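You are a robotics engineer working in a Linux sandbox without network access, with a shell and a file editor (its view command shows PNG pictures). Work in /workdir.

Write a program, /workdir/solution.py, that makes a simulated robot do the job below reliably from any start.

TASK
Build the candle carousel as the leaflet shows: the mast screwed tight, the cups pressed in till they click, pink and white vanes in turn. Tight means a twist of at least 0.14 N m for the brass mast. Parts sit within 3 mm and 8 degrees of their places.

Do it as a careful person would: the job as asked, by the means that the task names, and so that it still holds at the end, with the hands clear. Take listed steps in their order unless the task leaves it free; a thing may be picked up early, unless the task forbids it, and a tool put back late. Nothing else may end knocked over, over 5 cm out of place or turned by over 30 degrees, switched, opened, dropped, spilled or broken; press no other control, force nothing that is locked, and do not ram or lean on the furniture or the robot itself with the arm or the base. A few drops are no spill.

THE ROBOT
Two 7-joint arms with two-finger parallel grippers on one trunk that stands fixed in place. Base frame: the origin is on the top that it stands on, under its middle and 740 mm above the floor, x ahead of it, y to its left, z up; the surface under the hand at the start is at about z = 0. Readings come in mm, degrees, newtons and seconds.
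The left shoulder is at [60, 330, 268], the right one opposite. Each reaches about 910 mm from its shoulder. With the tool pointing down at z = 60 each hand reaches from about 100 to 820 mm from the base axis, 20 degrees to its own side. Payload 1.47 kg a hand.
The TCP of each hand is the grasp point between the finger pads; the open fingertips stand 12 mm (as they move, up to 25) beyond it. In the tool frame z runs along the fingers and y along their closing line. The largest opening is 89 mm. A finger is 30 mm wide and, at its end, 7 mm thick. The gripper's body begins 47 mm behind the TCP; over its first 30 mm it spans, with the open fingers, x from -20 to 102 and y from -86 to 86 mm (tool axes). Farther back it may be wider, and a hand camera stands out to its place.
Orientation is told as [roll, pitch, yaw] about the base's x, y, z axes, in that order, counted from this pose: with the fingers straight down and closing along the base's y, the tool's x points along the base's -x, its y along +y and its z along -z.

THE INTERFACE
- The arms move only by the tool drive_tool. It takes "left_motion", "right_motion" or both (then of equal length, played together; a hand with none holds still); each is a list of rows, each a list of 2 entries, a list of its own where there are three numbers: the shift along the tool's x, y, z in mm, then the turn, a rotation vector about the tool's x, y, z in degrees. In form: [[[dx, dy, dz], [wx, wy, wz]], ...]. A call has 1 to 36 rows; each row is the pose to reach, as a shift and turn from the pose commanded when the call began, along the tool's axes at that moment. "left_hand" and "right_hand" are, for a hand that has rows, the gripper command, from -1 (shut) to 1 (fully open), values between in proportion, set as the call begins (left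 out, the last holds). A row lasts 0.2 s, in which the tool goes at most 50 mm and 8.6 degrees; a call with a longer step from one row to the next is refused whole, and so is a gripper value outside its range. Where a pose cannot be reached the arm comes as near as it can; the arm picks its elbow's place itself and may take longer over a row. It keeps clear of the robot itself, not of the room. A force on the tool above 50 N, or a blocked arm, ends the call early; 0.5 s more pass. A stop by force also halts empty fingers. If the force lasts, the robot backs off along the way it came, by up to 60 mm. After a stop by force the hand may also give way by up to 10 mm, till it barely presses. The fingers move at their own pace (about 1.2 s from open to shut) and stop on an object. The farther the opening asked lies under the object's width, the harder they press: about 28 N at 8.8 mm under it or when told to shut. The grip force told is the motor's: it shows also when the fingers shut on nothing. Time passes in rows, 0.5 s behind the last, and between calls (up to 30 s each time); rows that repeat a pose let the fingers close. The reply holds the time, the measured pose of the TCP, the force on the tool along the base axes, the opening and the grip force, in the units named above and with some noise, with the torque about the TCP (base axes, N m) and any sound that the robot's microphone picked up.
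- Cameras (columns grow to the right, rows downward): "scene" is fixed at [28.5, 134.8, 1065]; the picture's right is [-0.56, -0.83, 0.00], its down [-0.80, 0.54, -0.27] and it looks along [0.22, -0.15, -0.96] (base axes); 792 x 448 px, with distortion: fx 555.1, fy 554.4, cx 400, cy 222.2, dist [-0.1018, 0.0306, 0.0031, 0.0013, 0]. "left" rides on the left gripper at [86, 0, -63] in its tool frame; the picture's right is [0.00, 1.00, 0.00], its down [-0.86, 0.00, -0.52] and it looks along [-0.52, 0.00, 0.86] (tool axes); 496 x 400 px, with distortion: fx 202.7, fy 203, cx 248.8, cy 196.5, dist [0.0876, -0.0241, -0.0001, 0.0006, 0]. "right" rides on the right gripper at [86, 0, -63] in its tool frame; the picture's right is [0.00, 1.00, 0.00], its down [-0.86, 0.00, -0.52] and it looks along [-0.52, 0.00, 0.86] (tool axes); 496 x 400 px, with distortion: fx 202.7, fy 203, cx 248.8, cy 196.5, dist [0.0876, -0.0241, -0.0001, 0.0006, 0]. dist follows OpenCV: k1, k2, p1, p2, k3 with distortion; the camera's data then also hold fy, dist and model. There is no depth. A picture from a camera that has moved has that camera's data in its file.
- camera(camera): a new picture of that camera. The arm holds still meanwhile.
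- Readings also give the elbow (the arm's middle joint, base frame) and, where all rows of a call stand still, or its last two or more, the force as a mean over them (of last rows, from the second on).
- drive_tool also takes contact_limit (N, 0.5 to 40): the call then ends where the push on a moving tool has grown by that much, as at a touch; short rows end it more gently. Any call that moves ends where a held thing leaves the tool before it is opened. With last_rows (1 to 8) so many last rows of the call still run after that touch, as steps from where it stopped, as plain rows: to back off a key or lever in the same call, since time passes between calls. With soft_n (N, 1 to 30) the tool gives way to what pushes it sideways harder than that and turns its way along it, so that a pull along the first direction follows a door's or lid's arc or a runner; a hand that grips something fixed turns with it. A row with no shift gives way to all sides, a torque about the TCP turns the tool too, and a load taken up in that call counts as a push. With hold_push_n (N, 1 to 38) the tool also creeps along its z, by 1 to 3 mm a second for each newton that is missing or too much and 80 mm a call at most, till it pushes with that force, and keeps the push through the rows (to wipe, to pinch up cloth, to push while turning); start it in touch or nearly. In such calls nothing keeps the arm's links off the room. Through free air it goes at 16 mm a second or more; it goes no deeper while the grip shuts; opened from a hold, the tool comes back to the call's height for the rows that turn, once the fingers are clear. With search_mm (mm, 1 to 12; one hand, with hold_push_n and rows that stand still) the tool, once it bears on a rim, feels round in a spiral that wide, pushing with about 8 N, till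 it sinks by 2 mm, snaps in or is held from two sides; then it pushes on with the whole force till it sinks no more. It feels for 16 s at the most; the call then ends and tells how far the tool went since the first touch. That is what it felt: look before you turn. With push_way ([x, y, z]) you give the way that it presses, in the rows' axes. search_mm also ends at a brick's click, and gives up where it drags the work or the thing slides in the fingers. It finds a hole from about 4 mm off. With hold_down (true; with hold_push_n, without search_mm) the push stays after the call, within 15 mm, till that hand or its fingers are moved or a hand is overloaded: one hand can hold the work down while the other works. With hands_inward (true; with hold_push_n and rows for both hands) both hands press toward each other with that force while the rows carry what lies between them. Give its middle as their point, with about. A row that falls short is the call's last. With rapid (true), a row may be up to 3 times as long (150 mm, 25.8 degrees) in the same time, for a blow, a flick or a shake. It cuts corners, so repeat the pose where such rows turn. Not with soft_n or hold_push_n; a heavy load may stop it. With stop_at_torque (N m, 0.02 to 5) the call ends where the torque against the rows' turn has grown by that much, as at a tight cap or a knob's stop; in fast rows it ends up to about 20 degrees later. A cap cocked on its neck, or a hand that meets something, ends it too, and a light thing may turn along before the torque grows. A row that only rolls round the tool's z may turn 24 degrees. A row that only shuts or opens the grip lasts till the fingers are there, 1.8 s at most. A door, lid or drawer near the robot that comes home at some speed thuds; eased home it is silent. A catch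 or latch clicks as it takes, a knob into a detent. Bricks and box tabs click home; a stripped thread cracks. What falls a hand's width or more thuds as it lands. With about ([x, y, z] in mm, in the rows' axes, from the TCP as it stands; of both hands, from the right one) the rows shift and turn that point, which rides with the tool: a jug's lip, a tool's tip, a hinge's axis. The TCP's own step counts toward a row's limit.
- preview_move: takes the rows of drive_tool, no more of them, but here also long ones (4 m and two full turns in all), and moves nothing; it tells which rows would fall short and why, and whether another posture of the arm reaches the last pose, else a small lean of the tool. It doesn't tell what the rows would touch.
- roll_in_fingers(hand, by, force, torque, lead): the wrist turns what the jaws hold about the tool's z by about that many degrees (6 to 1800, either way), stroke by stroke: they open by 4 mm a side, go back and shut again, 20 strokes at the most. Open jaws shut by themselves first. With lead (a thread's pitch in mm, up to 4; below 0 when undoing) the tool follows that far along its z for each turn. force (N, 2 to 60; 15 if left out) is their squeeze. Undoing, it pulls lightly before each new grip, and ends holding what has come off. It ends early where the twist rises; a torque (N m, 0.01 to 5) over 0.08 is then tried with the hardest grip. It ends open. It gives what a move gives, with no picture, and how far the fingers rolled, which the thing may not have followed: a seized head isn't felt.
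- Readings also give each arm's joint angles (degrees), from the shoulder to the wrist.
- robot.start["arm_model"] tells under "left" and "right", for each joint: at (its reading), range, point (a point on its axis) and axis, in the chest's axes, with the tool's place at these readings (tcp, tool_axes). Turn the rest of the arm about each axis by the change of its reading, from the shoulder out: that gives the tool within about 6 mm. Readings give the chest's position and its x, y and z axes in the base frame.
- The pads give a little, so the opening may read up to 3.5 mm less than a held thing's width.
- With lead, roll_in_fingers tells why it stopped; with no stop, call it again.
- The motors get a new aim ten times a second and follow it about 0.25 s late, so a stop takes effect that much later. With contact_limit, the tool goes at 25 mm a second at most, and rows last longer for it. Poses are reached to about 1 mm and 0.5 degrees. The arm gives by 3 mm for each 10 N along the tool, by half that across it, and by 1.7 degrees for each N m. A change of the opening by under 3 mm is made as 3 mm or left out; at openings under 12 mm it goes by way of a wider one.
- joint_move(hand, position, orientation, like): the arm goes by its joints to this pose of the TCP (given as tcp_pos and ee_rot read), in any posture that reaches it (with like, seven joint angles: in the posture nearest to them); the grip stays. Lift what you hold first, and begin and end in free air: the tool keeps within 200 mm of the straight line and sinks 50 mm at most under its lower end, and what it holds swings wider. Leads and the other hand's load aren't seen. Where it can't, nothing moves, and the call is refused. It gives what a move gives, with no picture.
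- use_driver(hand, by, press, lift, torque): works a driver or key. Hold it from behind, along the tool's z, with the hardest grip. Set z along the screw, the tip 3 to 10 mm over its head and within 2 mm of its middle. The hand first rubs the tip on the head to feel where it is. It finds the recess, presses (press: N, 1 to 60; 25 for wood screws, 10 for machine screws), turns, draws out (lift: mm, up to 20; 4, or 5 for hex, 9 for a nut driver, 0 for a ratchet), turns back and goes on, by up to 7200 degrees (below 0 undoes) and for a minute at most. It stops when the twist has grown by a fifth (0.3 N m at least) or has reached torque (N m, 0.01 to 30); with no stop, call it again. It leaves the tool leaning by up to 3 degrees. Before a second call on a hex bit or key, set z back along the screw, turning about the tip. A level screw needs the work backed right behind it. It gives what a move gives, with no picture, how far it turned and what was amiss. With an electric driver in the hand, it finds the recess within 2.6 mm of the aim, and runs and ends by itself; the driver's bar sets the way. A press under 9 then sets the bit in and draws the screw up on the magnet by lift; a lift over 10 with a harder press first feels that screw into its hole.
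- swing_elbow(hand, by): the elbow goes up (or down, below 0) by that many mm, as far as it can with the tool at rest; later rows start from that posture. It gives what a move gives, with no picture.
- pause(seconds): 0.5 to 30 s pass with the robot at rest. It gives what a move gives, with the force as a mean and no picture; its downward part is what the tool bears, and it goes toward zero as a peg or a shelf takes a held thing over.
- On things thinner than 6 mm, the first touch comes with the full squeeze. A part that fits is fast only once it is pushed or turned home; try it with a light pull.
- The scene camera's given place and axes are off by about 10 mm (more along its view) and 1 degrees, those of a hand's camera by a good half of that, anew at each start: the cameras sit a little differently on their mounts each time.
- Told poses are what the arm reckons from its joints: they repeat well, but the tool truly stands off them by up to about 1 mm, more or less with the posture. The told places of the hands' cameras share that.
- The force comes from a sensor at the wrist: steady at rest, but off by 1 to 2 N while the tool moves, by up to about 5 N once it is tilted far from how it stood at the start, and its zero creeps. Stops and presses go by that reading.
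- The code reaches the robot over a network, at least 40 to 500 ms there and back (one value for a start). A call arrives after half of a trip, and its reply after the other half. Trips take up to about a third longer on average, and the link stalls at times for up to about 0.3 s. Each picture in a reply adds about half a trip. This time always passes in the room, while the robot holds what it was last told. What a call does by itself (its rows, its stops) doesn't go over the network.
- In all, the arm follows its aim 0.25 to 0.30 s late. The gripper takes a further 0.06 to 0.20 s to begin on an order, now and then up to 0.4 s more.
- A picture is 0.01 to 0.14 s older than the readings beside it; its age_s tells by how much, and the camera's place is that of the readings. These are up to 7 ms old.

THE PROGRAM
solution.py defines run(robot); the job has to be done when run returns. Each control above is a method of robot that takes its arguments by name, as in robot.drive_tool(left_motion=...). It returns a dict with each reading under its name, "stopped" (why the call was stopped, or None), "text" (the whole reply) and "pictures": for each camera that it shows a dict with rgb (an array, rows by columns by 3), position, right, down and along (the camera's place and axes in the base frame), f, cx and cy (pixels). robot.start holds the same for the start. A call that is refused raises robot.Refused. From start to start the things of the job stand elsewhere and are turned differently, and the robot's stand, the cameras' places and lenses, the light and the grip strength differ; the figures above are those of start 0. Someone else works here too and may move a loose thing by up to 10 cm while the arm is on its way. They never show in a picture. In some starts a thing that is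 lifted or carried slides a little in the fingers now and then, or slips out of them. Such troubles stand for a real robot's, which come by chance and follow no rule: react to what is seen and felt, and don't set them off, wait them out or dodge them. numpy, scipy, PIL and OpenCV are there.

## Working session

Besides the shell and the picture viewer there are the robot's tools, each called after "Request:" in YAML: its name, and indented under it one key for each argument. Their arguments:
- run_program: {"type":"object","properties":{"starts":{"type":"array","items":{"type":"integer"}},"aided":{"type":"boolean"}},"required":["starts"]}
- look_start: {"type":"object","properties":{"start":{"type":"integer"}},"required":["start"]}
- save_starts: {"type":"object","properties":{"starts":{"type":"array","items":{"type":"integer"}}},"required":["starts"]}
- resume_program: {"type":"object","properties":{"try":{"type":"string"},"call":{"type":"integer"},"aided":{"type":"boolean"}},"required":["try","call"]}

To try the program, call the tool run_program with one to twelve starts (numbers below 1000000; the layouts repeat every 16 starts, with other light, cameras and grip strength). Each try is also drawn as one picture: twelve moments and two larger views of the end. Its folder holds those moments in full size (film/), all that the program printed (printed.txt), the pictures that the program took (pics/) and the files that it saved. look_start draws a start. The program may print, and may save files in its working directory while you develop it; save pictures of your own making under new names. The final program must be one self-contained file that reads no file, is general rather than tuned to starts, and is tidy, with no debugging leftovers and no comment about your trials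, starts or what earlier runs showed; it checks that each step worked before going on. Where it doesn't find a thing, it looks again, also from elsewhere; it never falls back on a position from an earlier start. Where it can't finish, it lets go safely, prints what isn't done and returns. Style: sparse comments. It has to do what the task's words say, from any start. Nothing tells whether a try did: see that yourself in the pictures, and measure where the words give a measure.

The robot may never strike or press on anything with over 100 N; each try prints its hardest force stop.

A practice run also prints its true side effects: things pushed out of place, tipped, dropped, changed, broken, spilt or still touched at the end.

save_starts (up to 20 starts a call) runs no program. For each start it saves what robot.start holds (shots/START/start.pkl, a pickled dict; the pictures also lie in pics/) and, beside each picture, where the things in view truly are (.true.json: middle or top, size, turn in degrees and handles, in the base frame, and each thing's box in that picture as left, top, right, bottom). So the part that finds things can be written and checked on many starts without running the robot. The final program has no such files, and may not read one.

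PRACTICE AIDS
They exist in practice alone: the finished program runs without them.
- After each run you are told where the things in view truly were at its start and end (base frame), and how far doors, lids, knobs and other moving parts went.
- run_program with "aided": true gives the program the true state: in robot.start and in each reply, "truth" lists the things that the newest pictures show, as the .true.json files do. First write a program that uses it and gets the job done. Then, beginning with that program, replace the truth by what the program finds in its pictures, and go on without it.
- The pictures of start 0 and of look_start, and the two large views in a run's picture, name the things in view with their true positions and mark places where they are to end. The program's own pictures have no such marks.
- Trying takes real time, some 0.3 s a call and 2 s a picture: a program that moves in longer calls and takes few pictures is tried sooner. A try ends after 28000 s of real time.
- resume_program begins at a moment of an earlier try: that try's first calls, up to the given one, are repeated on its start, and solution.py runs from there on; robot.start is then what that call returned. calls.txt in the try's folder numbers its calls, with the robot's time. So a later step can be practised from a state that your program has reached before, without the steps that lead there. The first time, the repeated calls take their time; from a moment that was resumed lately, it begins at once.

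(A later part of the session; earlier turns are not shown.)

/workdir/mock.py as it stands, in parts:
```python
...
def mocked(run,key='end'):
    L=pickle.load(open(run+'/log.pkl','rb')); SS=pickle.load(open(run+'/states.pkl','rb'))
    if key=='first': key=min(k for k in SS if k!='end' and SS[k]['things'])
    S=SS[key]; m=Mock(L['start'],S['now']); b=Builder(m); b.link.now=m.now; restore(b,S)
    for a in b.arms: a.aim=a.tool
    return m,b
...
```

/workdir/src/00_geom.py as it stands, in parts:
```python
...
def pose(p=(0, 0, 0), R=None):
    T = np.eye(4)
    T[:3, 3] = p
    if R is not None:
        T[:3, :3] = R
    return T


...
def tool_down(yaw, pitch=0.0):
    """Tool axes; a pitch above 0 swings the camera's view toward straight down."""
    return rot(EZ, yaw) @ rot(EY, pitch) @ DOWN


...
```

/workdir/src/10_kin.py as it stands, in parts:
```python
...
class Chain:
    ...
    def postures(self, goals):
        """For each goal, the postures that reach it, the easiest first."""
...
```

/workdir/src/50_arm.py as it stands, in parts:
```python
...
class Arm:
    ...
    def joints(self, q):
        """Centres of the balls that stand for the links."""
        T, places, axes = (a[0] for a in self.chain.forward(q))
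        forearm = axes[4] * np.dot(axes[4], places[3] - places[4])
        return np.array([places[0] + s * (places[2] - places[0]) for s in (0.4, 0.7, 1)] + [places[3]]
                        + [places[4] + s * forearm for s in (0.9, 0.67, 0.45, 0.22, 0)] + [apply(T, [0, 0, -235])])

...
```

```bash
cd /workdir && cat src/70_build.py
```

```text
# ---------------------------------------------------------------- building

OFFSETS = np.stack(np.meshgrid(*[np.arange(-6, 6.1, 0.25)] * 2, [0.0], indexing="ij"), -1)[:, :, 0]
HOLES = [HOLE_RADIUS * heading(a) + (BASE_TOP - 10.6) * EZ for a in (0, 90, 180, 270)]
PATIENCE = 7


def in_place(kind, off):
    """Whether a part that is this far off its seat counts as seated."""
    turn = apart(off, pose())[1] if kind in VANES else angle_between(off[:3, 2], EZ)
    return norm(off[:2, 3]) < 3 and abs(off[2, 3]) < (5.5 if kind == "mast" else 2.5) and turn < 8


class Builder:
    def __init__(self, robot):
        self.link, self.room = Link(robot), Room()
        self.arms = [Arm(self.link, self.room, hand) for hand in HANDS]
        self.arms[0].partner, self.arms[1].partner = self.arms[::-1]
        self.surveys, self.tight, self.shun = 0, False, []

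    # ---- knowing where things are

    def only(self, kind):
        things = self.room.of_kind(kind)
        if not things:
            self.room.stale = True
            raise Trouble(f"the {kind} is not found")
        return things[0]

    def nearest_arm(self, point):
        return min(self.arms, key=lambda arm: abs(norm((point - arm.chain.shoulder)[:2]) - 330))

    def survey(self):
        """Looks over the whole table and finds all that is not yet mounted."""
        room, views = self.room, []
        for arm in self.arms:
            arm.partner.park()
            arm.set_gap(OPEN)
            for T in arm.lookouts(self.surveys):
                with contextlib.suppress(Trouble):
                    arm.travel(T)
                    views.append(arm.look())
        room.things = [t for t in room.things if t.host or t.kind == "base"]
        for base in room.of_kind("base"):
            self.track(base, views, 2000)
        doubtful = []
        for kind, count in COUNTS.items():
            missing = count - len(room.of_kind(kind))
            found = find(kind, views, room.things, missing) if missing else []
            sure = [t for t in found[:missing] if t.quality > SURE + 0.08]
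            room.things += sure
            doubtful += found[len(sure):][:3 * (missing - len(sure))]
            if kind == FLAT[-1] and not self.surveys:
                fit(room.things, views, STANDING, reaches=(4, 3, 2), eyes=[arm.eye for arm in self.arms])
        self.surveys += 1
        posts = [np.zeros(3)] + [arm.chain.shoulder for arm in self.arms]
        room.map_clutter(views, posts)
        for guess in doubtful:
            if len(room.of_kind(guess.kind)) < COUNTS[guess.kind] and not guess.shape.flat:
                close = self.nearest_arm(guess.centre).inspect(guess.centre, 3)
                thing = seek(guess.kind, close or views, guess.centre, room.things)
                if thing.quality > SURE and not any(thing.clashes(t) for t in room.things):
                    room.things.append(thing)
                    room.map_clutter(views, posts)
        for thing in room.loose(*ROUND, *VANES):
            with contextlib.suppress(Trouble):
                self.adopt(thing)
        self.room.stale = False

    def adopt(self, thing):
        """Counts a part as mounted if it is found in a seat."""
        host, seats = self.seats(thing.kind)
        for seat in seats:
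            off = inv(host.T @ seat) @ thing.T
            if in_place(thing.kind, off) and off[2, 3] < (4.5 if thing.kind == "mast" else 1.5):
                thing.host, thing.seat = host, inv(host.T) @ thing.T

    def track(self, thing, views, within=0):
        """Finds a thing again, with all that it carries; tells whether it was found."""
        others = [t for t in self.room.things if t is not thing]
        close, tries = best_views(views, thing.centre) or views, []
        for turn in np.arange(0, thing.shape.period, 15) if thing.kind == "hub" else [0]:
            tries.append(Thing(thing.kind, thing.T @ pose(R=rot(EZ, turn))))
            settle(tries[-1], close, others, (9, 5, 3, 2))
        best = max(tries, key=lambda t: t.quality)
        if best.quality < SURE and within:
            tries += find(thing.kind, views, [t for t in others if t.host is None], 1, thing.centre, within)
            best = max(tries, key=lambda t: t.quality)
        if best.quality < SURE - 0.1:
            return False
        carried, close = self.room.carried_by(thing), best_views(views, best.centre)

        def mismatch(T):
            wrong = [misfit(Thing(t.kind, T @ inv(thing.T) @ t.T), close) for t in carried if t.kind in VANES + ("cup",)]
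            return sum(wrong) + apart(T, thing.T)[1] / 400
        turns = np.arange(0, 360, thing.shape.period or 360)
        self.room.move(thing, min((best.T @ pose(R=rot(EZ, turn)) for turn in turns), key=mismatch))
        thing.quality = best.quality
        return True

    def study_grip(self, arm, view):
        """Sees how the load has slid between the pads; what one view leaves open is taken to be downward."""
        thing, closing = arm.held, arm.tool[:3, 1]
        way = np.cross(closing, thing.centre - view.camera[:3, 3]) * [1, 1, 6]
        axes = frame(way - closing * np.dot(way, closing), closing)
        best = max(0.2, support(thing, [view]) - 0.03)
        for loose in ((0.005, 0.005, 3, 0.005, 0.005, 0.005), (3, 0.005, 3, 0.005, 5, 0.005)):
            trial = Thing(thing.kind, thing.T)
            fit([trial], [view], loose, axes, reaches=(8, 5, 3, 2))
            if trial.quality > best:
                thing.T, best = trial.T, trial.quality + 0.12
        arm.grip = inv(thing.T) @ arm.tool

    # ---- where things belong

    def seats(self, kind):
        """The thing that takes a part of this kind, and the free seats in its frame."""
        host = self.only("hub" if kind in VANES else "base")
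        if kind in VANES:
            seats = [pose(SLOT_RADIUS * heading(a) + HUB_FACE * EZ, rot(EZ, a)) for a in range(0, 360, 60)]
            for vane in self.room.carried_by(host):
                seats = [s for s in seats if round(apart(s, vane.seat)[1] / 60) % 2 == (vane.kind != kind)]
        elif kind in ("cup", "candle"):
            seats = [pose(hole + CUP_FLOOR * (kind == "candle") * EZ) for hole in HOLES]
        else:
            seats = [pose(EZ * (BASE_TOP + {"mast": 0, "deck": BOSS_TOP, "hub": MAST_TOP - HUB_BORE}[kind]))]
        taken = [t.seat for t in self.room.of_kind(kind) if t.host is host]
        return host, [s for s in seats if all(apart(s, t)[0] > 5 for t in taken)]

    def plan(self, thing):
        host, seats = self.seats(thing.kind)
        turns = [0] if thing.kind in VANES else range(0, 360, 15 if len(seats) == 1 else 30)
        return Plan(self.arms, thing, [levelled(host.T @ s) @ pose(R=rot(EZ, turn)) for s in seats for turn in turns])

    def on_top(self, thing):
        """Whether it can be lifted without another loose part."""
        others = [t for t in self.room.loose(*ROUND, *VANES) if t is not thing]
        pts = apply(thing.T, thing.shape.points)
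        return all(clearance(others, pts + h * EZ, 5).min() > 0 for h in (6, 9, 12, 16, 20, 25, 30))

    # ---- taking

    def fetch(self, kinds):
        """Picks up a part of one of these kinds, the first kind if it can."""
        wanted = [k for k in kinds if self.mounted(k) < COUNTS[k]]
        things = sorted(self.room.loose(*wanted), key=lambda t: (not self.on_top(t), kinds.index(t.kind), -t.centre[2] // 5))
        for thing in things:
            pick = self.plan(thing).best_pick(self.shun)
            if pick:
                pick.arm.set_gap(OPEN)
                views = pick.arm.inspect(thing.centre) or pick.arm.partner.inspect(thing.centre)
                self.confirm(thing, views)
                pick = self.plan(thing).best_pick(self.shun)
                if pick:
                    self.shun.append((pick.arm, pick.grasp.family))
                    self.take(thing, pick, views)
                    return pick.arm
        self.room.stale = True
        raise Trouble(f"no {kinds[0]} is found where it can be taken")

    def confirm(self, thing, views):
        before = thing.centre
        if not (views and self.track(thing, views)) or norm(thing.centre - before) > 12:
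            self.room.stale = True
            raise Trouble(f"the {thing.kind} is not where it was")

    def take(self, thing, pick, views):
        arm, grasp = pick.arm, pick.grasp
        arm.partner.park()
        arm.set_gap(grasp.opening)
        arm.travel(backed(pick.tool, 60), pick.posture)
        view = arm.look()
        self.confirm(thing, [view] + views)
        if misfit(thing, [view.behind(self.room.things, thing)]) > 0.6:
            self.room.stale = True
            raise Trouble(f"the {thing.kind} has been moved")
        goal = thing.T @ grasp.T
        self.room.stale = True
        arm.steer(backed(goal, 30))
        if arm.move(goal, 5, contact_limit=4) and apart(arm.tool, goal)[0] > 3:
            raise Trouble(f"the fingers met something beside the {thing.kind}")
        self.close(arm, thing, grasp)
        arm.shift(25 * EZ, 5)
        arm.shift(45 * EZ, 15)
        self.room.stale = False
        self.study_grip(arm, arm.look())

    def close(self, arm, thing, grasp):
        """Shuts the fingers; the pads square the thing up and centre it."""
        arm.drive([STILL] * 3, 0)
        if not grasp.width - min(3.5, 0.6 * grasp.width) < arm.gap < grasp.width + 3:
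            raise Trouble(f"the fingers did not close on the {thing.kind}")
        off = inv(thing.T @ grasp.T) @ arm.tool
        arm.held, arm.grasp = thing, grasp
        arm.grip = grasp.T @ pose(off[:3, 3] * [1, 0, 1], rot(EY, rotvec(off[:3, :3])[1]))

    def pass_over(self, giver, plan, second):
        taker, thing = giver.partner, giver.held
        give, take = plan.meeting(giver, second)
        taker.park()
        giver.travel(give.tool, give.posture)
        self.study_grip(giver, giver.look())
        taker.set_gap(second.opening)
        taker.travel(backed(thing.T @ second.T, 110), take.posture)
        taker.move(backed(thing.T @ second.T, 50), 20)
        seen = Thing(thing.kind, thing.T)
        fit([seen], [giver.look(), taker.look()], reaches=(8, 5, 3, 2))
        if seen.quality > 0.3 and apart(seen.T, thing.T)[0] < 8:
            thing.T, giver.grip = seen.T, inv(seen.T) @ giver.tool
        goal = thing.T @ second.T
        taker.steer(backed(goal, 25))
        if taker.move(goal, 5, contact_limit=4) and apart(taker.tool, goal)[0] > 3:
            raise Trouble("the hands touched")
        self.close(taker, thing, second)
        giver.held = None
        giver.set_gap(giver.grasp.opening)
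        giver.move(backed(giver.commanded, 40), 8)
        giver.move(backed(giver.commanded, 70), 25)
        self.study_grip(taker, taker.look())
        giver.park()
        return taker

    # ---- putting

    def put(self, arm, choice):
        thing, fitting = arm.held, FITTINGS[arm.held.kind]
        host, seats = self.seats(thing.kind)
        seat = min(seats, key=lambda s: apart(host.T @ s, choice.goal)[0])
        seat = seat @ pose(R=rot(EZ, bearing(choice.goal[:3, 0]) - bearing((host.T @ seat)[:3, 0])))
        arm.partner.park()
        arm.travel(shifted(choice.tool, (fitting.entry + 45) * EZ), choice.posture)
        self.insert(arm, host, seat)
        self.drive_home(arm, host.T @ seat)
        arm.held = None
        thing.T, thing.host, thing.seat = host.T @ seat, host, seat
        if thing.kind == "mast" and arm.tool[2, 2] < -0.99:
            self.run_down(arm)
        arm.set_gap(arm.grasp.width + fitting.release)
        arm.move(backed(arm.commanded, 20), 5)
        arm.move(backed(arm.commanded, 30), 15)
        self.check(arm, thing)

    def insert(self, arm, host, seat):
        """Tries the likeliest spot for the hole; each miss rules that spot out."""
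        thing, fitting = arm.held, FITTINGS[arm.held.kind]
        tip, spread = thing.shape.low[2] * EZ, (OFFSETS ** 2).sum(2)
        odds, views = np.exp(-spread / 1.6) + 0.05 * np.exp(-spread / 10), []
        for height in (25, 7) + (7,) * 11:
            views.append(arm.look())
            self.study_grip(arm, views[-1])
            self.locate(arm, host, views)
            goal = levelled(host.T @ seat)
            spot = OFFSETS.reshape(-1, 3)[ndimage.gaussian_filter(odds, 2.5 * fitting.play).argmax()]
            if height > 7:
                arm.move(goal @ pose((fitting.entry + height) * EZ) @ arm.grip, 12)
                continue
            arm.steer(goal @ pose(spot + (fitting.entry + 4) * EZ) @ arm.grip, apply(inv(arm.grip), tip), 0.35 * fitting.play)
            if self.sink(arm, goal[2, 3]):
                return
            miss = apply(inv(goal) @ thing.T, tip) - OFFSETS
            odds *= 1 - 0.92 * np.exp(-((miss[..., :2] / fitting.play) ** 4).sum(2))
            arm.shift((goal[2, 3] + fitting.entry + 16 - thing.T[2, 3]) * EZ, 4)
            views.clear()
        raise Trouble(f"the {thing.kind} does not go in")

    def sink(self, arm, level):
        """Lowers the load till it touches; tells whether it went in."""
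        thing, fitting = arm.held, FITTINGS[arm.held.kind]
        for _ in range(4):
            left = thing.T[2, 3] - level
            if 35 < left < fitting.entry - 20:
                arm.shift((20 - left) * EZ, 5, contact_limit=6)
            elif arm.shift(-min(left + 3, 32) * EZ, 1.5, contact_limit=3) or left < 29:
                left = thing.T[2, 3] - level
                if left < fitting.left or not fitting.coax:
                    break
                arm.press(fitting.coax, 4)
                if thing.T[2, 3] - level > left - 2.5:
                    break
        return thing.T[2, 3] - level < fitting.left

    def drive_home(self, arm, goal):
        thing = arm.held
        push = FITTINGS[thing.kind].push
        if push:
            heard = arm.press(push)["text"]
            if thing.kind == "cup" and "snap" not in heard:
                heard = arm.press(push + 8, 8)["text"]
                if "snap" not in heard and thing.T[2, 3] > goal[2, 3] + 1:
                    raise Trouble("the cup does not click")
        if push > 10:
            arm.shift(0.2 * push * EZ, 2)

    def locate(self, arm, host, views):
        """Finds the base or the hub in these views; else looks for it from higher up and breaks off."""
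        before = host.T
        if self.track(host, views) and apart(before, host.T)[0] < 10:
            return
        arm.get_clear()
        base = self.only("base")
        views = arm.inspect(base.centre, 3, 380)
        if views and self.track(base, views, 170) and host is not base:
            self.track(host, views)
        raise Trouble("the carousel is not where it was")

    def verify(self, things, views):
        """Takes a part that is not seen in its seat off the list of those mounted."""
        for thing in things:
            seen = Thing(thing.kind, thing.T)
            settle(seen, views, [t for t in self.room.things if t is not thing])
            if seen.quality < 0.25 or not in_place(thing.kind, inv(thing.T) @ seen.T):
                gone = [thing] + self.room.carried_by(thing)
                self.room.things = [t for t in self.room.things if t not in gone]
                self.room.stale, self.tight = True, self.tight and thing.kind != "mast"
                raise Trouble(f"the {thing.kind} is not seen in its place")

    def check(self, arm, thing):
        arm.set_gap(max(arm.gap, 30))
        views = arm.inspect(thing.centre)
        if views:
            self.track(thing.host, views)
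            if thing.kind == "hub":
                self.track(thing, views)
            self.verify([thing], views)

    def lay_down(self, arm):
        """Sets the load on a free spot of the mat; a round part is stood up if it can be."""
        thing, room = arm.held, self.room
        arm.partner.park()
        solids, cells = arm.obstacles(), GRID[::8, ::8][room.mat[::8, ::8]]
        free = np.minimum(clearance(solids, cells, 64), room.SPREADS[(room.tops[tuple(cell_of(cells).T)][:, 1:] == 0).sum(1)])
        posts = np.minimum(clearance(room.trunk + [a.column for a in self.arms], cells, 150), 150)
        spots = cells[np.argsort(np.linalg.norm(cells - [330, 0, 0], axis=1) - 8 * free - 4 * posts)[:6]]
        turns = [tool_down(0, pitch) @ arm.grip[:3, :3].T for pitch in (0, -25, 25, -45)] + [np.eye(3)] * (thing.kind in ROUND)
        choices = []
        for spot, R, yaw in itertools.product(spots, turns, range(0, 360, 45)):
            T = pose(spot, rot(EZ, yaw) @ R) @ pose(-thing.shape.centre)
            T = shifted(T, -apply(T, thing.shape.points)[:, 2].min() * EZ)
            if arm.slack(solids, T @ arm.grip, arm.grasp.opening) > 0:
                fall = 0 if thing.kind in ROUND and T[2, 2] > 0.999 else apply(T, thing.shape.centre)[2]
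                choices.append(Choice(fall / 3 + norm(spot - spots[0]) / 100, T @ arm.grip))
        choice = next(arm.reachable(choices, lambda T: shifted(T, 100 * EZ), solids), None)
        if choice is None:
            raise Trouble(f"there is no room to lay the {thing.kind} down")
        arm.travel(shifted(choice.tool, 50 * EZ), choice.posture)
        arm.shift(-54 * EZ, 3, contact_limit=3)
        arm.held, self.room.stale = None, True
        arm.set_gap(arm.grasp.opening + 6)
        arm.move(backed(arm.commanded, 60), 10)

    # ---- the mast

    def run_down(self, arm):
        """Spins the mast down its thread with the fingertips."""
        for _ in range(4):
            reply = arm.act("roll_in_fingers", hand=arm.hand, by=1800, force=12, torque=0.035, lead=1.0)
            arm.aim = arm.tool
            if "stopped" in reply["text"]:
                break

    def reach_mast(self, grips, opening):
        """Brings a hand round the mounted mast in one of these grips."""
        mast, choices = self.only("mast"), []
        for arm in self.arms:
            solids, found = arm.scenery(), []
            for grip in grips:
                T, turned_on = mast.T @ grip, mast.T @ pose(R=rot(EZ, -30)) @ grip
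                slack = arm.least_slack(solids, [T, turned_on, backed(T, 30), backed(T, 60), backed(turned_on, 60)], opening)
                if slack > 0:
                    found.append(Choice(max(6 - slack, 0), T, goal=inv(pose(mast.T[:3, 3])) @ T))
            choices += itertools.islice(arm.reachable(found, lambda T: backed(T, 90), solids), 1)
        if not choices:
            raise Trouble("no hand gets at the mast")
        choice = min(choices, key=lambda c: c.cost)
        arm = choice.arm
        arm.partner.park()
        arm.set_gap(opening)
        arm.travel(backed(choice.tool, 75), choice.posture)
        self.locate(arm, mast.host, [arm.look()])
        goal = pose(mast.T[:3, 3]) @ choice.goal
        arm.steer(backed(goal, 50))
        if arm.move(goal, 5, contact_limit=5):
            raise Trouble("the fingers met the mast")
        return arm, goal

    def twist(self):
        """Takes the mast by its wide foot and turns it; tells whether the twist is there."""
        centre = np.array([-2.0, 0, 13])
        turns = [tool_down(yaw, -38) for yaw in range(0, 360, 15)]
        arm, goal = self.reach_mast([pose(25 * EZ - R @ centre, R) for R in turns], 40)
        for _ in range(6):
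            arm.move(goal, 5, contact_limit=5)
            arm.drive([STILL] * 3, 0)
            if abs(arm.gap - 24) > 3:
                raise Trouble("the fingers did not close on the foot of the mast")
            down = -arm.tool[2, :3]
            arm.press(10)
            reply = arm.drive([[[0, 0, 0], (down * a).tolist()] for a in range(1, 31)], hold_push_n=10, push_way=down.tolist(),
                              about=centre.tolist(), stop_at_torque=0.22)
            arm.aim = arm.tool
            arm.set_gap(40)
            tight = "torque grew" in (reply["stopped"] or "")
            if tight:
                break
        arm.move(backed(arm.commanded, 75), 15)
        return tight

    def tighten(self):
        self.tight = self.twist()
        if not self.tight:
            arm, _ = self.reach_mast([g.T for g in grasps("mast") if g.width == 8], 24)
            self.run_down(arm)
            arm.move(backed(arm.commanded, 60), 10)
            raise Trouble("the mast is not tight yet")

    # ---- the whole job

    def mount(self, *kinds):
        arm = next((a for a in self.arms if a.held), None) or self.fetch(kinds)
        for _ in range(3):
            plan = self.plan(arm.held)
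            choice = arm.grasp.final and plan.put(arm, arm.grip, arm.grasp.width)
            if choice:
                self.put(arm, choice)
                self.shun.clear()
                return
            second = plan.onward(arm, arm.grasp)[1]
            if second is None:
                break
            arm = self.pass_over(arm, plan, second)
        kind = arm.held.kind
        self.lay_down(arm)
        raise Trouble(f"the {kind} has to be taken afresh")

    def mounted(self, kind):
        return sum(t.host is not None for t in self.room.of_kind(kind))

    def steps_left(self):
        """The leaflet's steps that are still to do, in their order."""
        steps = [(f"mount a {kind}", functools.partial(self.mount, kind))
                 for kind in ("mast", "deck", "cup", "candle", "hub") for _ in range(COUNTS[kind] - self.mounted(kind))]
        if not self.tight:
            steps.insert(1 - self.mounted("mast"), ("tighten the mast", self.tighten))
        vanes = sorted((k, kind) for kind in VANES for k in range(self.mounted(kind), COUNTS[kind]))
        return steps + [(f"mount a {kind}", functools.partial(self.mount, kind, *set(VANES) - {kind})) for _, kind in vanes]

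    def step(self):
        if self.room.stale and not any(arm.held for arm in self.arms):
            self.survey()
        if self.steps_left():
            self.steps_left()[0][1]()

    def recover(self, let_go):
        """Gets the hands away from the work, and lays a load down if told to."""
        for arm in sorted(self.arms, key=lambda arm: arm.held is not None):
            with contextlib.suppress(Trouble):
                arm.get_clear()
                if arm.held and let_go:
                    self.lay_down(arm)
        self.room.stale |= let_go

    def rise(self):
        for arm in self.arms:
            arm.move(raised(arm.tool, 380))

    def build(self):
        self.rise()
        setbacks = collections.Counter()
        while self.steps_left() and max(setbacks.values(), default=0) < PATIENCE:
            stage = len(self.steps_left())
            try:
                self.step()
            except Trouble as trouble:
                print(f"Setback: {trouble}.")
                setbacks[stage] += 1
                self.recover(let_go=setbacks[stage] % 3 == 0)
        self.recover(let_go=True)
        for arm in self.arms:
            with contextlib.suppress(Trouble):
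                arm.park()
        left = [name for name, _ in self.steps_left()]
        print("Not done: " + ", ".join(left) + "." if left else "The carousel is built.")


def run(robot):
    Builder(robot).build()
```

```bash
cd /workdir && cat devrun.py mk.sh tr.sh mock.py off.py
```

```text
# ---------------------------------------------------------------- DEV
import pickle, time, traceback, os
np.set_printoptions(suppress=True, precision=1, linewidth=250)
class Spy:
    def __init__(self, robot):
        self.robot, self.start, self.Refused, self.log = robot, robot.start, robot.Refused, []
        self.f = open('trace.txt', 'w'); self.truth = None; self.n = CFG.get('call', 0); self.pics = 0
    def note(self, *a):
        print(*a, file=self.f, flush=True)
    def __getattr__(self, name):
        fn = getattr(self.robot, name)
        def call(**kw):
            try:
                r = fn(**kw)
            except self.Refused as e:
                self.note('#', self.n, name, 'REFUSED', e); raise
            self.n += 1
            lite = {k: v for k, v in r.items() if k not in ('text',)}
            if r.get('pictures'):
                lite['pictures'] = {h: {**p, 'rgb': None} for h, p in r['pictures'].items()}; self.pics += 1
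            self.log.append((name, {k: v for k, v in kw.items() if not k.endswith('motion')}, lite))
            if name == 'camera':
                self.truth = r.get('truth'); self.note('#', self.n, 'cam', kw['camera'][0], self.pics - 1); return r
            h = [h for h in HANDS if h + '_motion' in kw or kw.get('hand') == h][0]
            opts = ' '.join('%s=%s' % (k[:7], round(v, 2)) for k, v in kw.items() if isinstance(v, (int, float)))
            extra = [l[:75] for l in r.get('text', '').split('\n') if l.strip() and not l.startswith(('left_', 'right_', 'chest', 'time_s', 'left joints', 'right joints', 'taken', 'stops so', 'hardest'))]
            self.note('#', self.n, h[0].upper(), name[:5], len(kw.get(h + '_motion', [])), opts, 't%.0f' % r['time_s'], np.array(r[h + '_tcp_pos']), np.round(r[h + '_ee_rot']).astype(int), 'F', np.array(r[h + '_wrist_force']), 'g', r[h + '_finger_gap'], *[e.replace('the force on the tool changed by', 'TOUCH')[:60] for e in extra])
            return r
        return call

def state_of(b):
    T = b.room.things
    return dict(things=[(t.kind, t.T, t.quality, T.index(t.host) if t.host else None, t.seat) for t in T], heights=b.room.tops[..., 0].copy(), mat=b.room.mat,
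                arms=[(a.eye.fix, a.eye.cast, a.mount, a.parked, a.held and T.index(a.held), a.held and grasps(a.held.kind).index(a.grasp), a.grip) for a in b.arms],
                surveys=b.surveys, stale=b.room.stale, tight=b.tight, now={k: v for k, v in b.link.now.items() if k not in ('pictures', 'text')})

def restore(b, S):
    T = b.room.things = [Thing(k[0], k[1]) for k in S['things']]
    for t, k in zip(T, S['things']): t.quality, t.host, t.seat = k[2], None if k[3] is None else T[k[3]], k[4]
    b.room.tops = np.stack([cv2.dilate(S['heights'], disc(r)) for r in Room.SPREADS], -1); b.room.mat = S['mat']
    for a, k in zip(b.arms, S['arms']):
        a.eye.fix, a.eye.cast, a.mount, a.parked = k[:4]; a.body = hand_body(a.mount); a.cloud.cache_clear()
        if k[4]: a.held = T[k[4]]; a.grasp = grasps(a.held.kind)[k[5]]; a.grip = k[6]
    b.surveys, b.room.stale, b.tight = S['surveys'], S['stale'], S['tight']

def describe(x):
    if isinstance(x, Thing): return '%s@%s t%.0f y%.0f q%.2f' % (x.kind, x.centre, angle_between(x.T[:3, 2], EZ), bearing(x.T[:3, 0]), x.quality)
    if isinstance(x, Arm): return x.hand
    if isinstance(x, Grasp): return 'grasp(w%g z%s y%s)' % (x.width, np.round(x.T[:3, 2], 1), np.round(x.T[:3, 1], 1))
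    if isinstance(x, Choice): return 'choice(%.1f %s %s tilt%.0f q%s)' % (x.cost, describe(x.arm), describe(x.grasp), angle_between(x.tool[:3, 2], -EZ), np.round(x.posture).astype(int))
    if isinstance(x, (str, bool, np.bool_)): return str(x)
    return ''

def watch(spy):
    states = {}
    def near_truth(t):
        c = [u for u in spy.truth or [] if t.kind.split()[-1] in u['name'].split()[-1] and norm(np.array(u['centre']) - t.centre) < 25]
        if not c: return ''
        u = min(c, key=lambda u: norm(np.array(u['centre']) - t.centre))
        return 'TRUE %s t%d y%d' % (np.array(u['centre']) - t.centre, u['tilt'], u['yaw'])
    def wrap_method(cls, name):
        fn = getattr(cls, name)
        def inner(self, *a, **k):
            if name in ('step', 'put', 'pass_over') and cls is Builder:
                states[spy.n] = state_of(self)
            if name == 'step':
                spy.note('==== step at call', spy.n, self.steps_left()[0][0], 'cpu %.0f' % time.process_time())
                if CFG.get('until') and self.steps_left()[0][0].endswith(CFG['until']): raise KeyboardInterrupt
                CFG['steps'] = CFG.get('steps', 999) - 1
                if CFG['steps'] < 0: raise KeyboardInterrupt
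            quiet = name in ('track', 'study_grip', 'best_pick', 'seated', 'step')
            if not quiet: spy.note('>>', name, *[describe(x) for x in a])
            g0 = a[0].grip if name == 'study_grip' else None
            try:
                r = fn(self, *a, **k)
            except Trouble as e:
                if not getattr(e, 'told', 0): spy.note('!! TROUBLE in', name, e); e.told = 1
                raise
            if name == 'track': spy.note('   ' + name, describe(a[0]), r, near_truth(a[0]))
            if name == 'study_grip':
                D = inv(a[0].grasp.T) @ a[0].grip
                spy.note('   grip', D[:3, 3], rotvec(D[:3, :3]), 'chg %.1f/%.1f' % apart(g0, a[0].grip), 'q%.2f' % support(a[0].held, [a[1]]), near_truth(a[0].held))
            if name == 'best_pick': spy.note('   best_pick', describe(self.thing), describe(r) if r else None)
            if name == 'survey':
                spy.note('   found', ' '.join('%s:%.2f' % (t.kind[:4], t.quality) for t in self.room.things)); states[spy.n] = state_of(self)
                if CFG.get('survey_only'): raise KeyboardInterrupt
            return r
        setattr(cls, name, inner)
    for name in ('step', 'survey', 'track', 'study_grip', 'take', 'pass_over', 'put', 'reach_mast', 'twist', 'tighten', 'recover', 'lay_down', 'run_down'):
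        if hasattr(Builder, name): wrap_method(Builder, name)
    wrap_method(Plan, 'best_pick')
    global in_place
    plain = in_place
    def in_place(kind, off):
        if norm(off[:3, 3]) < 20: spy.note('   in_place', kind, off[:3, 3], rotvec(off[:3, :3]), plain(kind, off))
        return plain(kind, off)
    return states

def run(robot):
    spy = Spy(robot); states = watch(spy)
    if 'try' in CFG: spy.start = pickle.load(open('/workdir/runs/%s/log.pkl' % CFG['try'], 'rb'))['start']
    b = Builder(spy)
    b.link.now = robot.start
    for a in b.arms: a.aim = a.tool
    try:
        if 'try' in CFG:
            restore(b, pickle.load(open('/workdir/runs/%s/states.pkl' % CFG['try'], 'rb'))[CFG['call']])
            b.rise = lambda: None
        exec(open('/workdir/' + CFG['exp']).read(), {**globals(), 'b': b, 'spy': spy}) if 'exp' in CFG else b.build()
    except KeyboardInterrupt:
        pass
    except Exception:
        spy.note(traceback.format_exc()); print(traceback.format_exc()[-500:])
    finally:
        states['end'] = state_of(b)
        start = {**spy.start, 'pictures': {h: p for h, p in spy.start['pictures'].items() if h != 'scene'}}
        pickle.dump({'start': start, 'log': spy.log, 'first': CFG.get('call', 0)}, open('log.pkl', 'wb')); pickle.dump(states, open('states.pkl', 'wb'))
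        print('calls', spy.n, 'pics', spy.pics, 'cpu %.0f' % time.process_time(), 'left', len(b.steps_left()))
#!/bin/bash
# ./mk.sh            -> clean program;  ./mk.sh "{cfg}" -> dev build
cd /workdir
if [ -z "$1" ]; then cat src/*.py > solution.py; else (cat src/*.py; echo "CFG = $1"; cat devrun.py) > solution.py; fi
python -c "import ast;ast.parse(open('solution.py').read())"
#!/bin/bash
# ./tr.sh RUN s|a|e from to [width] : s = summary, e = events only, a = all calls (between call numbers)
f=$(ls -d runs/$1*| head -1)/trace.txt
awk -v a=${3:-0} -v b=${4:-99999} '/^# /{n=$2} n>=a&&n<=b{ if ($0 ~ /^# /) print; else print n": "$0}' $f | 
case $2 in
 s) grep -v "^#" | grep -v "best_pick\|>> recover\|found";;
 e) grep "TROUBLE\|>> take\|>> pass\|>> lay\|>> survey\|False\|Trace\|Error\|found" | sed -E 's/@\[[^]]*\]//; s/ q\[.*//; s/grasp\(//; s/ z\[.*\]\)//';;
 a) grep -v " cam \|best_pick" | sed -E 's/ drive / /; s/\((left|right) hand\)//; s/TOUCH.*/TOUCH/';;
esac | sed -E 's/  +/ /g; s/\[ /[/g; s/ \]/]/g' | cut -c1-${5:-150}
exec(open('off.py').read())
CFG={}
exec(open('devrun.py').read())
class Fake:
    def behind(self,*a): return self
class Mock:
    class Refused(Exception): pass
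    def __init__(s,start,now):
        s.start=start; s.now={**start,**now}; s.ch={h:Chain(start,h) for h in HANDS}; s.width=24; s.t=0; s.swings=0
    def put(s,h,T,q):
        n=dict(s.now); n[h+'_tcp_pos']=T[:3,3].tolist(); n[h+'_ee_rot']=Rotation.from_matrix(T[:3,:3]@DOWN).as_euler('xyz',degrees=True).tolist(); n[h+'_joint angles']=list(q); n['stopped']=None; n['text']='snap stopped'; s.now=n
    def drive_tool(s,**k):
        h='left' if 'left_motion' in k else 'right'; A=tcp_of(s.now,h); q=np.array(s.now[h+'_joint angles'])
        rows=k[h+'_motion']; assert len(rows)<=36
        if 'stop_at_torque' in k: s.put(h,A,q); s.now['stopped']='torque grew'; return s.now
        if 'contact_limit' in k and k['contact_limit']==3 and rows[-1][0][2]>0 and 0: pass
        P=[A@nudge(np.concatenate(r)) for r in rows]
        for a,b in zip([A]+P,P): d,w=apart(a,b); assert d<=50 and w<=8.6,(d,w)
        Q=s.ch[h].follow(q,[T for a,b in zip([A]+P,P) for T in line(a,b,14,5)])
        if Q is None: print('MOCK cannot follow',h,q.round(),P[-1][:3,3]); s.put(h,A,q); return s.now
        s.put(h,P[-1],Q[-1]); s.t+=len(rows)*.2+1
        if h+'_hand' in k: s.now[h+'_finger_gap']=s.width if k[h+'_hand']==-1 else (k[h+'_hand']+1)*44.4
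        return s.now
    def joint_move(s,hand,position,orientation,like):
        s.swings+=1; s.put(hand,pose(position,Rotation.from_euler('xyz',orientation,degrees=True).as_matrix()@DOWN),like); return s.now
    def roll_in_fingers(s,**k): return s.now
def mocked(run,key='end'):
    L=pickle.load(open(run+'/log.pkl','rb')); SS=pickle.load(open(run+'/states.pkl','rb'))
    if key=='first': key=min(k for k in SS if k!='end' and SS[k]['things'])
    S=SS[key]; m=Mock(L['start'],S['now']); b=Builder(m); b.link.now=m.now; restore(b,S)
    for a in b.arms: a.aim=a.tool
    return m,b
exec(open('why.py').read())
if __name__=='__main__' and len(sys.argv)>1:
    runs=[glob.glob('runs/'+r+'*')[0] for r in sys.argv[1].split(',')]
    MB=[mocked(r,'first') for r in runs]
    Arm.look=lambda s:Fake(); Builder.track=lambda *a:True; Builder.study_grip=lambda *a:None; Builder.verify=lambda *a:None
    misfit=lambda *a:0; fit=lambda *a,**k:None
    oc=Builder.close
    def close(s,arm,thing,g): s.link.robot.width=g.width; oc(s,arm,thing,g); s.link.robot.width=24
    Builder.close=close
    out=[]
    ot=Builder.take
    def take(s,t,p,v): out.append('%s:%s%g/t%.0f/c%.0f'%(t.kind[:3],p.arm.hand[0].upper(),p.grasp.width,angle_between(p.tool[:3,2],-EZ),p.cost)); ot(s,t,p,v)
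    Builder.take=take
    op=Builder.pass_over
    def po(s,g,p,sec): out[-1]+='>%g'%sec.width; return op(s,g,p,sec)
    Builder.pass_over=po
    opu=Builder.put
    def pu(s,a,c):
        if a.held.kind in VANES: out[-1]+='(%s)'%('hub' if a.grip[0,0]<0 else 'out')
        opu(s,a,c)
    Builder.put=pu
    for r,(m,b) in zip(runs,MB):
        out.clear(); t0=time.time()
        try:
            while b.steps_left(): b.steps_left()[0][1]()
        except Trouble as e:
            out.append('TROUBLE %s [%s]'%(e,'>'.join(f.name for f in traceback.extract_tb(e.__traceback__)[1:])))
        print(r[5:],'%.0fs sw%d'%(time.time()-t0,m.swings),' '.join(out),flush=True)
import glob as _g
for _f in sorted(_g.glob('/workdir/src/*.py')): exec(compile(open(_f).read(),_f,'exec'))
import pickle,time,glob,sys,json
from mont import mont
np.set_printoptions(suppress=True,precision=2,linewidth=170)
def load(run, calls=None):
    """views by call number"""
    run=glob.glob('/workdir/runs/'+run+'*')[0]
    L=pickle.load(open(run+'/log.pkl','rb')); SS=pickle.load(open(run+'/states.pkl','rb')); now=L['start']; out={}
    eyes={h:Eye() for h in HANDS}
    for h,k in zip(HANDS,SS['end']['arms']): eyes[h].fix,eyes[h].cast=k[:2]
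    files=iter([x for x in sorted(glob.glob(run+'/pics/*.png'),key=lambda x:int(x.split('/')[-1].split('_')[0])) if 'scene' not in x and '/000_' not in x])
    first=L.get('first',0)
    for k,(n,kw,r) in enumerate(L['log'],first+1):
        if 'left_tcp_pos' in r: now=r
        if n=='camera':
            h=kw['camera']; f=next(files)
            if calls is None or k in calls:
                v=View({**r['pictures'][h],'rgb':cv2.imread(f)[...,::-1]},eyes[h],tcp_of(now,h),now[h+'_finger_gap']); v.hand=h; v.now=now; v.call=k; v.truth=r.get('truth'); out[k]=v
    return SS,out
def things_of(S):
    T=[Thing(k[0],k[1]) for k in S['things']]
    for t, k in zip(T, S['things']): t.quality, t.host, t.seat = k[2], None if k[3] is None else T[k[3]], k[4]
    return T
def overlay(v,things,zoom=1,crop=None,edges=True,gain=1.2):
    im=(255*(v.rgb[...,::-1]/255.)**(1/gain)).astype(np.uint8)
    o=np.zeros(2)
    if crop is not None:
        c=v.project(crop[0]); r=crop[1]; o=np.clip(np.round(c-r),0,v.size-2*r).astype(int); im=im[o[1]:o[1]+2*r,o[0]:o[0]+2*r]
    im=cv2.resize(im,None,fx=zoom,fy=zoom,interpolation=cv2.INTER_CUBIC)
    for t in things:
        p,n,c=outline(v,t.shape,t.T)
        if len(p)==0: continue
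        for u in v.project(apply(t.T,p)):
            u=(u-o+.5)*zoom-.5
            if abs(u).max()<5000: cv2.circle(im,(int(round(u[0])),int(round(u[1]))),0 if zoom<3 else 1,(255,0,0),-1)
    return im
def wire(v,pieces,T,im,col=(0,0,255)):
    for p in pieces:
        c,_=cv2.findContours(v.draw([p],T),cv2.RETR_LIST,cv2.CHAIN_APPROX_NONE); cv2.drawContours(im,c,-1,col,1)
    return im
PAL=dict(mat=(0,90,0),white=(255,255,255),pink=(255,100,255),red=(0,0,255),brass=(0,220,255),wood=(90,160,220),walnut=(30,50,110),green=(0,255,0))
def classes(v):
    im=np.zeros(v.rgb.shape,np.uint8)+60
    for k,c in PAL.items(): im[v.score(k)>127]=c
    im[v.blind>0]=(120,0,0); return im
```

```bash
cd /workdir && cat > t30.py <<'E'
exec(open('mock.py').read().split("if __name__")[0])
m,b=mocked(glob.glob('runs/024*')[0])
a=b.arms[0]
for p in ([170,640,400],[260,640,400],[330,640,420],[400,620,420],[450,600,430],[400,640,330],[330,640,330]):
  for yaw in (170,):
    T=pose(p,tool_down(yaw)); q=a.chain.postures([T])[0][0]
    print(p,q.round(),a.joints(q)[[3,6,8]].round().tolist())
E
python t30.py; ./tr.sh 024 a 225 250 170 | head -40
```

```text
[170, 640, 400] [-71. -27.   0. 114.   0.  93. -80.] [[32.0, 249.0, 553.0], [93.0, 423.0, 640.0], [145.0, 568.0, 647.0]]
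[260, 640, 400] [-57. -19.   0. 108.   0.  91. -67.] [[34.0, 290.0, 562.0], [135.0, 447.0, 644.0], [219.0, 576.0, 647.0]]
[330, 640, 420] [-49. -10.   0.  96.   0.  94. -59.] [[59.0, 329.0, 566.0], [179.0, 467.0, 656.0], [280.0, 583.0, 667.0]]
[400, 620, 420] [-40.  -3.  -0.  89.  -0.  94. -50.] [[87.0, 353.0, 564.0], [225.0, 471.0, 655.0], [342.0, 571.0, 667.0]]
[450, 600, 430] [-35.   3.  -0.  80.  -0.  97. -45.] [[116.0, 369.0, 558.0], [262.0, 470.0, 658.0], [388.0, 557.0, 677.0]]
[400, 640, 330] [-42.  -4.  -0. 104.  -0.  79. -52.] [[85.0, 352.0, 564.0], [232.0, 487.0, 606.0], [344.0, 589.0, 577.0]]
[330, 640, 330] [-49. -13.   0. 114.   0.  79. -59.] [[50.0, 318.0, 565.0], [181.0, 469.0, 606.0], [280.0, 583.0, 577.0]]
# 226 R 7 t595 [241.1 -414.9 276.1] [0 15 -98] F [0. 0.4 0.1] g 88.8
227: track base@[320.5 77.8 17.5] t0 y12 q0.89 True TRUE [0.5 0.2 -0.5] t0 y-123
227: found base:0.89 mast:0.79 deck:0.63 vane:0.63 cand:0.84 hub:0.89 cup:0.71 cup:0.70 cup:0.70 cup:0.62 cand:0.74 cand:0.70 cand:0.68 cand:0.67 pink:0.85 pink:0.83 pink
# 228 R 12 t616 [169.7 -639.6 400.8] [0 0 -170] F [-0.4 0.4 0.5] g 88.8
# 229 L joint 0 t619 [144. 175.8 340.] [0 -22 150] F [-1.1 0. -0.7] g 88.5
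# 230 L 8 t622 [144.8 175.8 98.6] [0 -22 150] F [-0.8 0.1 -0.5] g 88.5
# 232 L 10 t625 [103.1 146.7 97.8] [0 -22 90] F [-0.9 0.3 -0.5] g 88.5
233: track cup@[99.4 198.6 12.5] t0 y-6 q0.71 True TRUE [0.6 -0.6 0.5] t0 y-85
233: >> take cup@[99.4 198.6 12.5] t0 y-6 q0.71 choice(10.7 left grasp(w19.4 z[-0.2 0.7 -0.7] y[-1. -0.3 0.]) tilt48 q[77 6 0 152 -3 69 -1]) 
# 234 L 2 left_ha=-0.32 t635 [103.2 146.8 97.7] [0 -22 90] F [-0.8 0.2 -0.5] g 30.0
# 235 L 5 t637 [109.5 142.3 80.9] [0 -48 99] F [-0.9 0.1 -0.5] g 30.0
236: track cup@[99.4 198.6 12.6] t0 y13 q0.70 True TRUE [0.6 -0.6 0.4] t0 y-85
# 237 L 4 t639 [115.5 167.6 61.4] [0 -48 118] F [-0.9 0.3 -0.5] g 30.0
# 238 L 7 contact=4 t641 [108.5 180.3 49.4] [0 -48 118] F [-1.2 0.3 0.7] g 30.0 stopped in row 6 : TOUCH
238: !! TROUBLE in take the fingers met something beside the cup
238: >> recover
# 239 L 8 contact=12 t644 [119.4 160.6 69.3] [0 -48 118] F [-0.9 0.2 -0.4] g 30.0
# 240 L 7 contact=12 t646 [129.9 140.7 88.6] [0 -48 118] F [-1.1 0.1 -0.6] g 30.0
240: ==== step at call 240 mount a cup cpu 89
240: >> survey
# 241 L 2 left_ha=1.0 t648 [129.7 140.8 88.4] [0 -48 118] F [-0.8 0.3 -0.4] g 88.5
# 242 L 18 t652 [427.9 593.4 274.4] [0 15 -143] F [-1. 0.1 -0.6] g 88.5
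# 244 L 6 t655 [417.1 408.8 274.6] [0 15 -169] F [-0.9 0.1 -0.5] g 88.5
# 246 L 6 t657 [419.2 228.3 275.6] [0 15 165] F [-0.6 0.2 -0.6] g 88.5
# 248 L 9 t660 [354.1 244.8 275.5] [0 6 111] F [-0.7 0.2 -0.2] g 88.5
# 249 L 10 t663 [289. 261.7 274.9] [0 15 55] F [-0.6 0. -0.3] g 88.8
```

```bash
cd /workdir && grep -n "hold_pu=26" -A5 runs/024*/trace.txt | sed -E 's/ drive / /; s/  +/ /g' | cut -c1-150 | head -30; ./tr.sh 024 e 0 2000 120 | head -50
```

```text
389:# 308 L 6 hold_pu=26 t787 [378.4 93.2 53.9] [ 0 25 86] F [-7.3 4. 25.6] g 18.8 heard: snap
390-# 309 L 4 t788 [378. 93.1 54. ] [ 0 25 86] F [-3.9 2.3 12.6] g 18.8
391-# 310 L 2 left_ha=-0.36 t791 [377.5 92.9 54. ] [ 0 25 86] F [-0.5 -0.4 -0.2] g 28.8
392-# 311 L 6 t793 [378.2 101.1 67.1] [ 0 25 86] F [-0.5 -0.4 -0.4] g 28.8
393-# 312 L 3 t794 [378.5 113.7 93.7] [ 0 25 86] F [-0.4 -0.3 -0.4] g 28.8
394-# 313 L 3 t796 [378.4 114. 139.8] [ 0 25 86] F [-0.4 0. -0.4] g 28.8
--
539:# 420 R 6 hold_pu=26 t1023 [332.7 22. 50.3] [ 0 0 -94] F [-7.1 -9.2 26.7] g 19.3 heard: snap
540-# 421 R 4 t1025 [332.7 22. 50.3] [ 0 0 -94] F [-2.9 -3.5 13.4] g 19.3
541-# 422 R 2 right_h=-0.36 t1027 [332.7 22. 50.3] [ 0 0 -94] F [-0.3 -0.1 0.8] g 28.0
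542-# 423 R 5 t1028 [332.2 21.4 64.4] [ 0 0 -94] F [-0.2 0. 0.8] g 28.0
543-# 424 R 3 t1030 [331.9 21. 93.7] [ 0 0 -94] F [-0.3 0.2 0.5] g 28.0
544-# 425 R 2 t1031 [332.2 33.2 122.9] [ 0 0 -90] F [-0.1 0.2 0.5] g 28.0
--
587:# 454 L 6 hold_pu=26 t1098 [261.1 65.2 54. ] [ 0 -25 27] F [-3.3 8.1 25.7] g 18.8 heard: snap
588-# 455 L 4 t1099 [261.3 65.3 54.1] [ 0 -25 27] F [-0.5 2.8 11.4] g 18.8
589-# 456 L 2 left_ha=-0.36 t1101 [261.3 65.4 54.1] [ 0 -25 27] F [-1.1 -0.2 0.2] g 28.8
590-# 457 L 6 t1103 [252.8 61.7 68. ] [ 0 -25 27] F [-0.9 -0.2 -0.1] g 28.8
591-# 458 L 3 t1105 [242.2 56.5 95.1] [ 0 -25 27] F [-0.9 0.1 0.1] g 28.8
592-# 459 L 7 t1107 [259.3 52.2 121.8] [ 0 0 60] F [-0.9 -0.3 -0.1] g 28.8
--
704:# 541 R 6 hold_pu=26 t1293 [309.4 135.1 50.1] [ 0 0 -48] F [-6.4 -8.8 26. ] g 18.5 heard: snap
705-# 542 R 4 t1295 [309.6 134.9 50.2] [ 0 0 -48] F [-4.1 -4.7 16.6] g 18.5
706-# 543 R 2 right_h=-0.36 t1297 [309.1 134.6 50.3] [ 0 0 -48] F [-0.7 0.3 0.8] g 28.8
707-# 544 R 6 t1299 [309.5 133.4 62.2] [ 0 0 -48] F [-0.7 0.4 0.7] g 28.8
708-!! TROUBLE in put the right arm fell short
709->> recover
2: >> survey
50: found base:0.88 vane:0.73 cand:0.86 hub:0.90 mast:0.79 cup:0.71 cup:0.70 cup:0.69 cup:0.65 cand:0.74 cand:0.72 cand:
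56: >> take mast t0 y8 q0.78 choice(0.6 left w8 tilt0
104: >> take deck t0 y28 q0.72 choice(3.3 left w57.4 tilt41
135: >> take cup t0 y-24 q0.71 choice(9.3 left w19.4 tilt25
142: !! TROUBLE in take the cup left the fingers
142: >> survey
179: found base:0.87 mast:0.79 deck:0.63 vane:0.69 cand:0.80 hub:0.87 cup:0.70 cup:0.69 cup:0.69 cup:0.68 cand:0.76 cand
185: >> take cup t0 y-6 q0.79 choice(4.3 left w19.4 tilt0
191: !! TROUBLE in take the fingers did not close on the cup
193: >> survey
227: found base:0.89 mast:0.79 deck:0.63 vane:0.63 cand:0.84 hub:0.89 cup:0.71 cup:0.70 cup:0.70 cup:0.62 cand:0.74 cand
233: >> take cup t0 y-6 q0.71 choice(10.7 left w19.4 tilt48
238: !! TROUBLE in take the fingers met something beside the cup
240: >> survey
276: found base:0.87 mast:0.79 deck:0.63 vane:0.71 cand:0.88 hub:0.88 cup:0.72 cup:0.68 cup:0.67 cup:0.66 cand:0.73 cand
282: >> take cup t0 y-41 q0.75 choice(12.4 left w19.4 tilt25
# 321 joint_move REFUSED it found no way there; nothing moved
# 321 joint_move REFUSED it found no way there; nothing moved
333: >> take cup t0 y-32 q0.81 choice(6.5 right w19.4 tilt0
344: !! TROUBLE in put the right arm fell short
345: !! TROUBLE in put the right arm fell short
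346: !! TROUBLE in put the right arm fell short
346: >> lay_down right
350: >> survey
393: found base:0.87 mast:0.79 deck:0.63 cup:0.81 vane:0.70 cand:0.78 hub:0.89 cup:0.72 cup:0.68 cup:0.67 cand:0.73 cand
402: >> take cup t0 y35 q0.80 choice(3.5 right w19.4 tilt0
438: >> take cup t0 y2 q0.72 choice(9.7 left w19.4 tilt25
470: >> take cup t0 y-3 q0.85 choice(3.8 right w19.4 tilt0
478: !! TROUBLE in take the cup left the fingers
478: >> survey
# 479 joint_move REFUSED it found no way there; nothing moved
479: !! TROUBLE in survey joint_move was refused: it found no way there; nothing moved
479: >> survey
514: found base:0.83 mast:0.79 deck:0.63 cup:0.81 cup:0.80 cup:0.75 vane:0.63 cand:0.83 hub:0.88 cup:0.59 cand:0.74 cand
520: >> take cup t0 y-28 q0.84 choice(3.8 right w19.4 tilt0
544: !! TROUBLE in put the right arm fell short
546: >> survey
580: found base:0.85 mast:0.79 deck:0.63 cup:0.81 cup:0.80 cup:0.75 cup:0.85 vane:0.72 cand:0.88 hub:0.87 cand:0.75 cand
585: >> take candle t0 y-36 q0.59 choice(2.2 left w13 tilt0
642: track base t0 y99 q0.41 False TRUE [3.4 2.5 5.2] t0 y-123
650: !! TROUBLE in put the carousel is not where it was
652: track base t0 y103 q0.65 False TRUE [0.7 0.2 9.1] t0 y-123
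659: !! TROUBLE in put the carousel is not where it was
659: >> lay_down left
665: !! TROUBLE in step the candle has to be taken afresh
665: >> survey
702: found base:0.69 mast:0.79 deck:0.63 cup:0.81 cup:0.80 cup:0.75 cup:0.85 vane:0.69 cand:0.80 hub:0.89 cand:0.72 cand
709: >> take candle t3 y-17 q0.64 choice(1.3 left w13 tilt3
723: track base t5 y-147 q0.69 False TRUE [0.2 0. 16.3] t0 y-123
```

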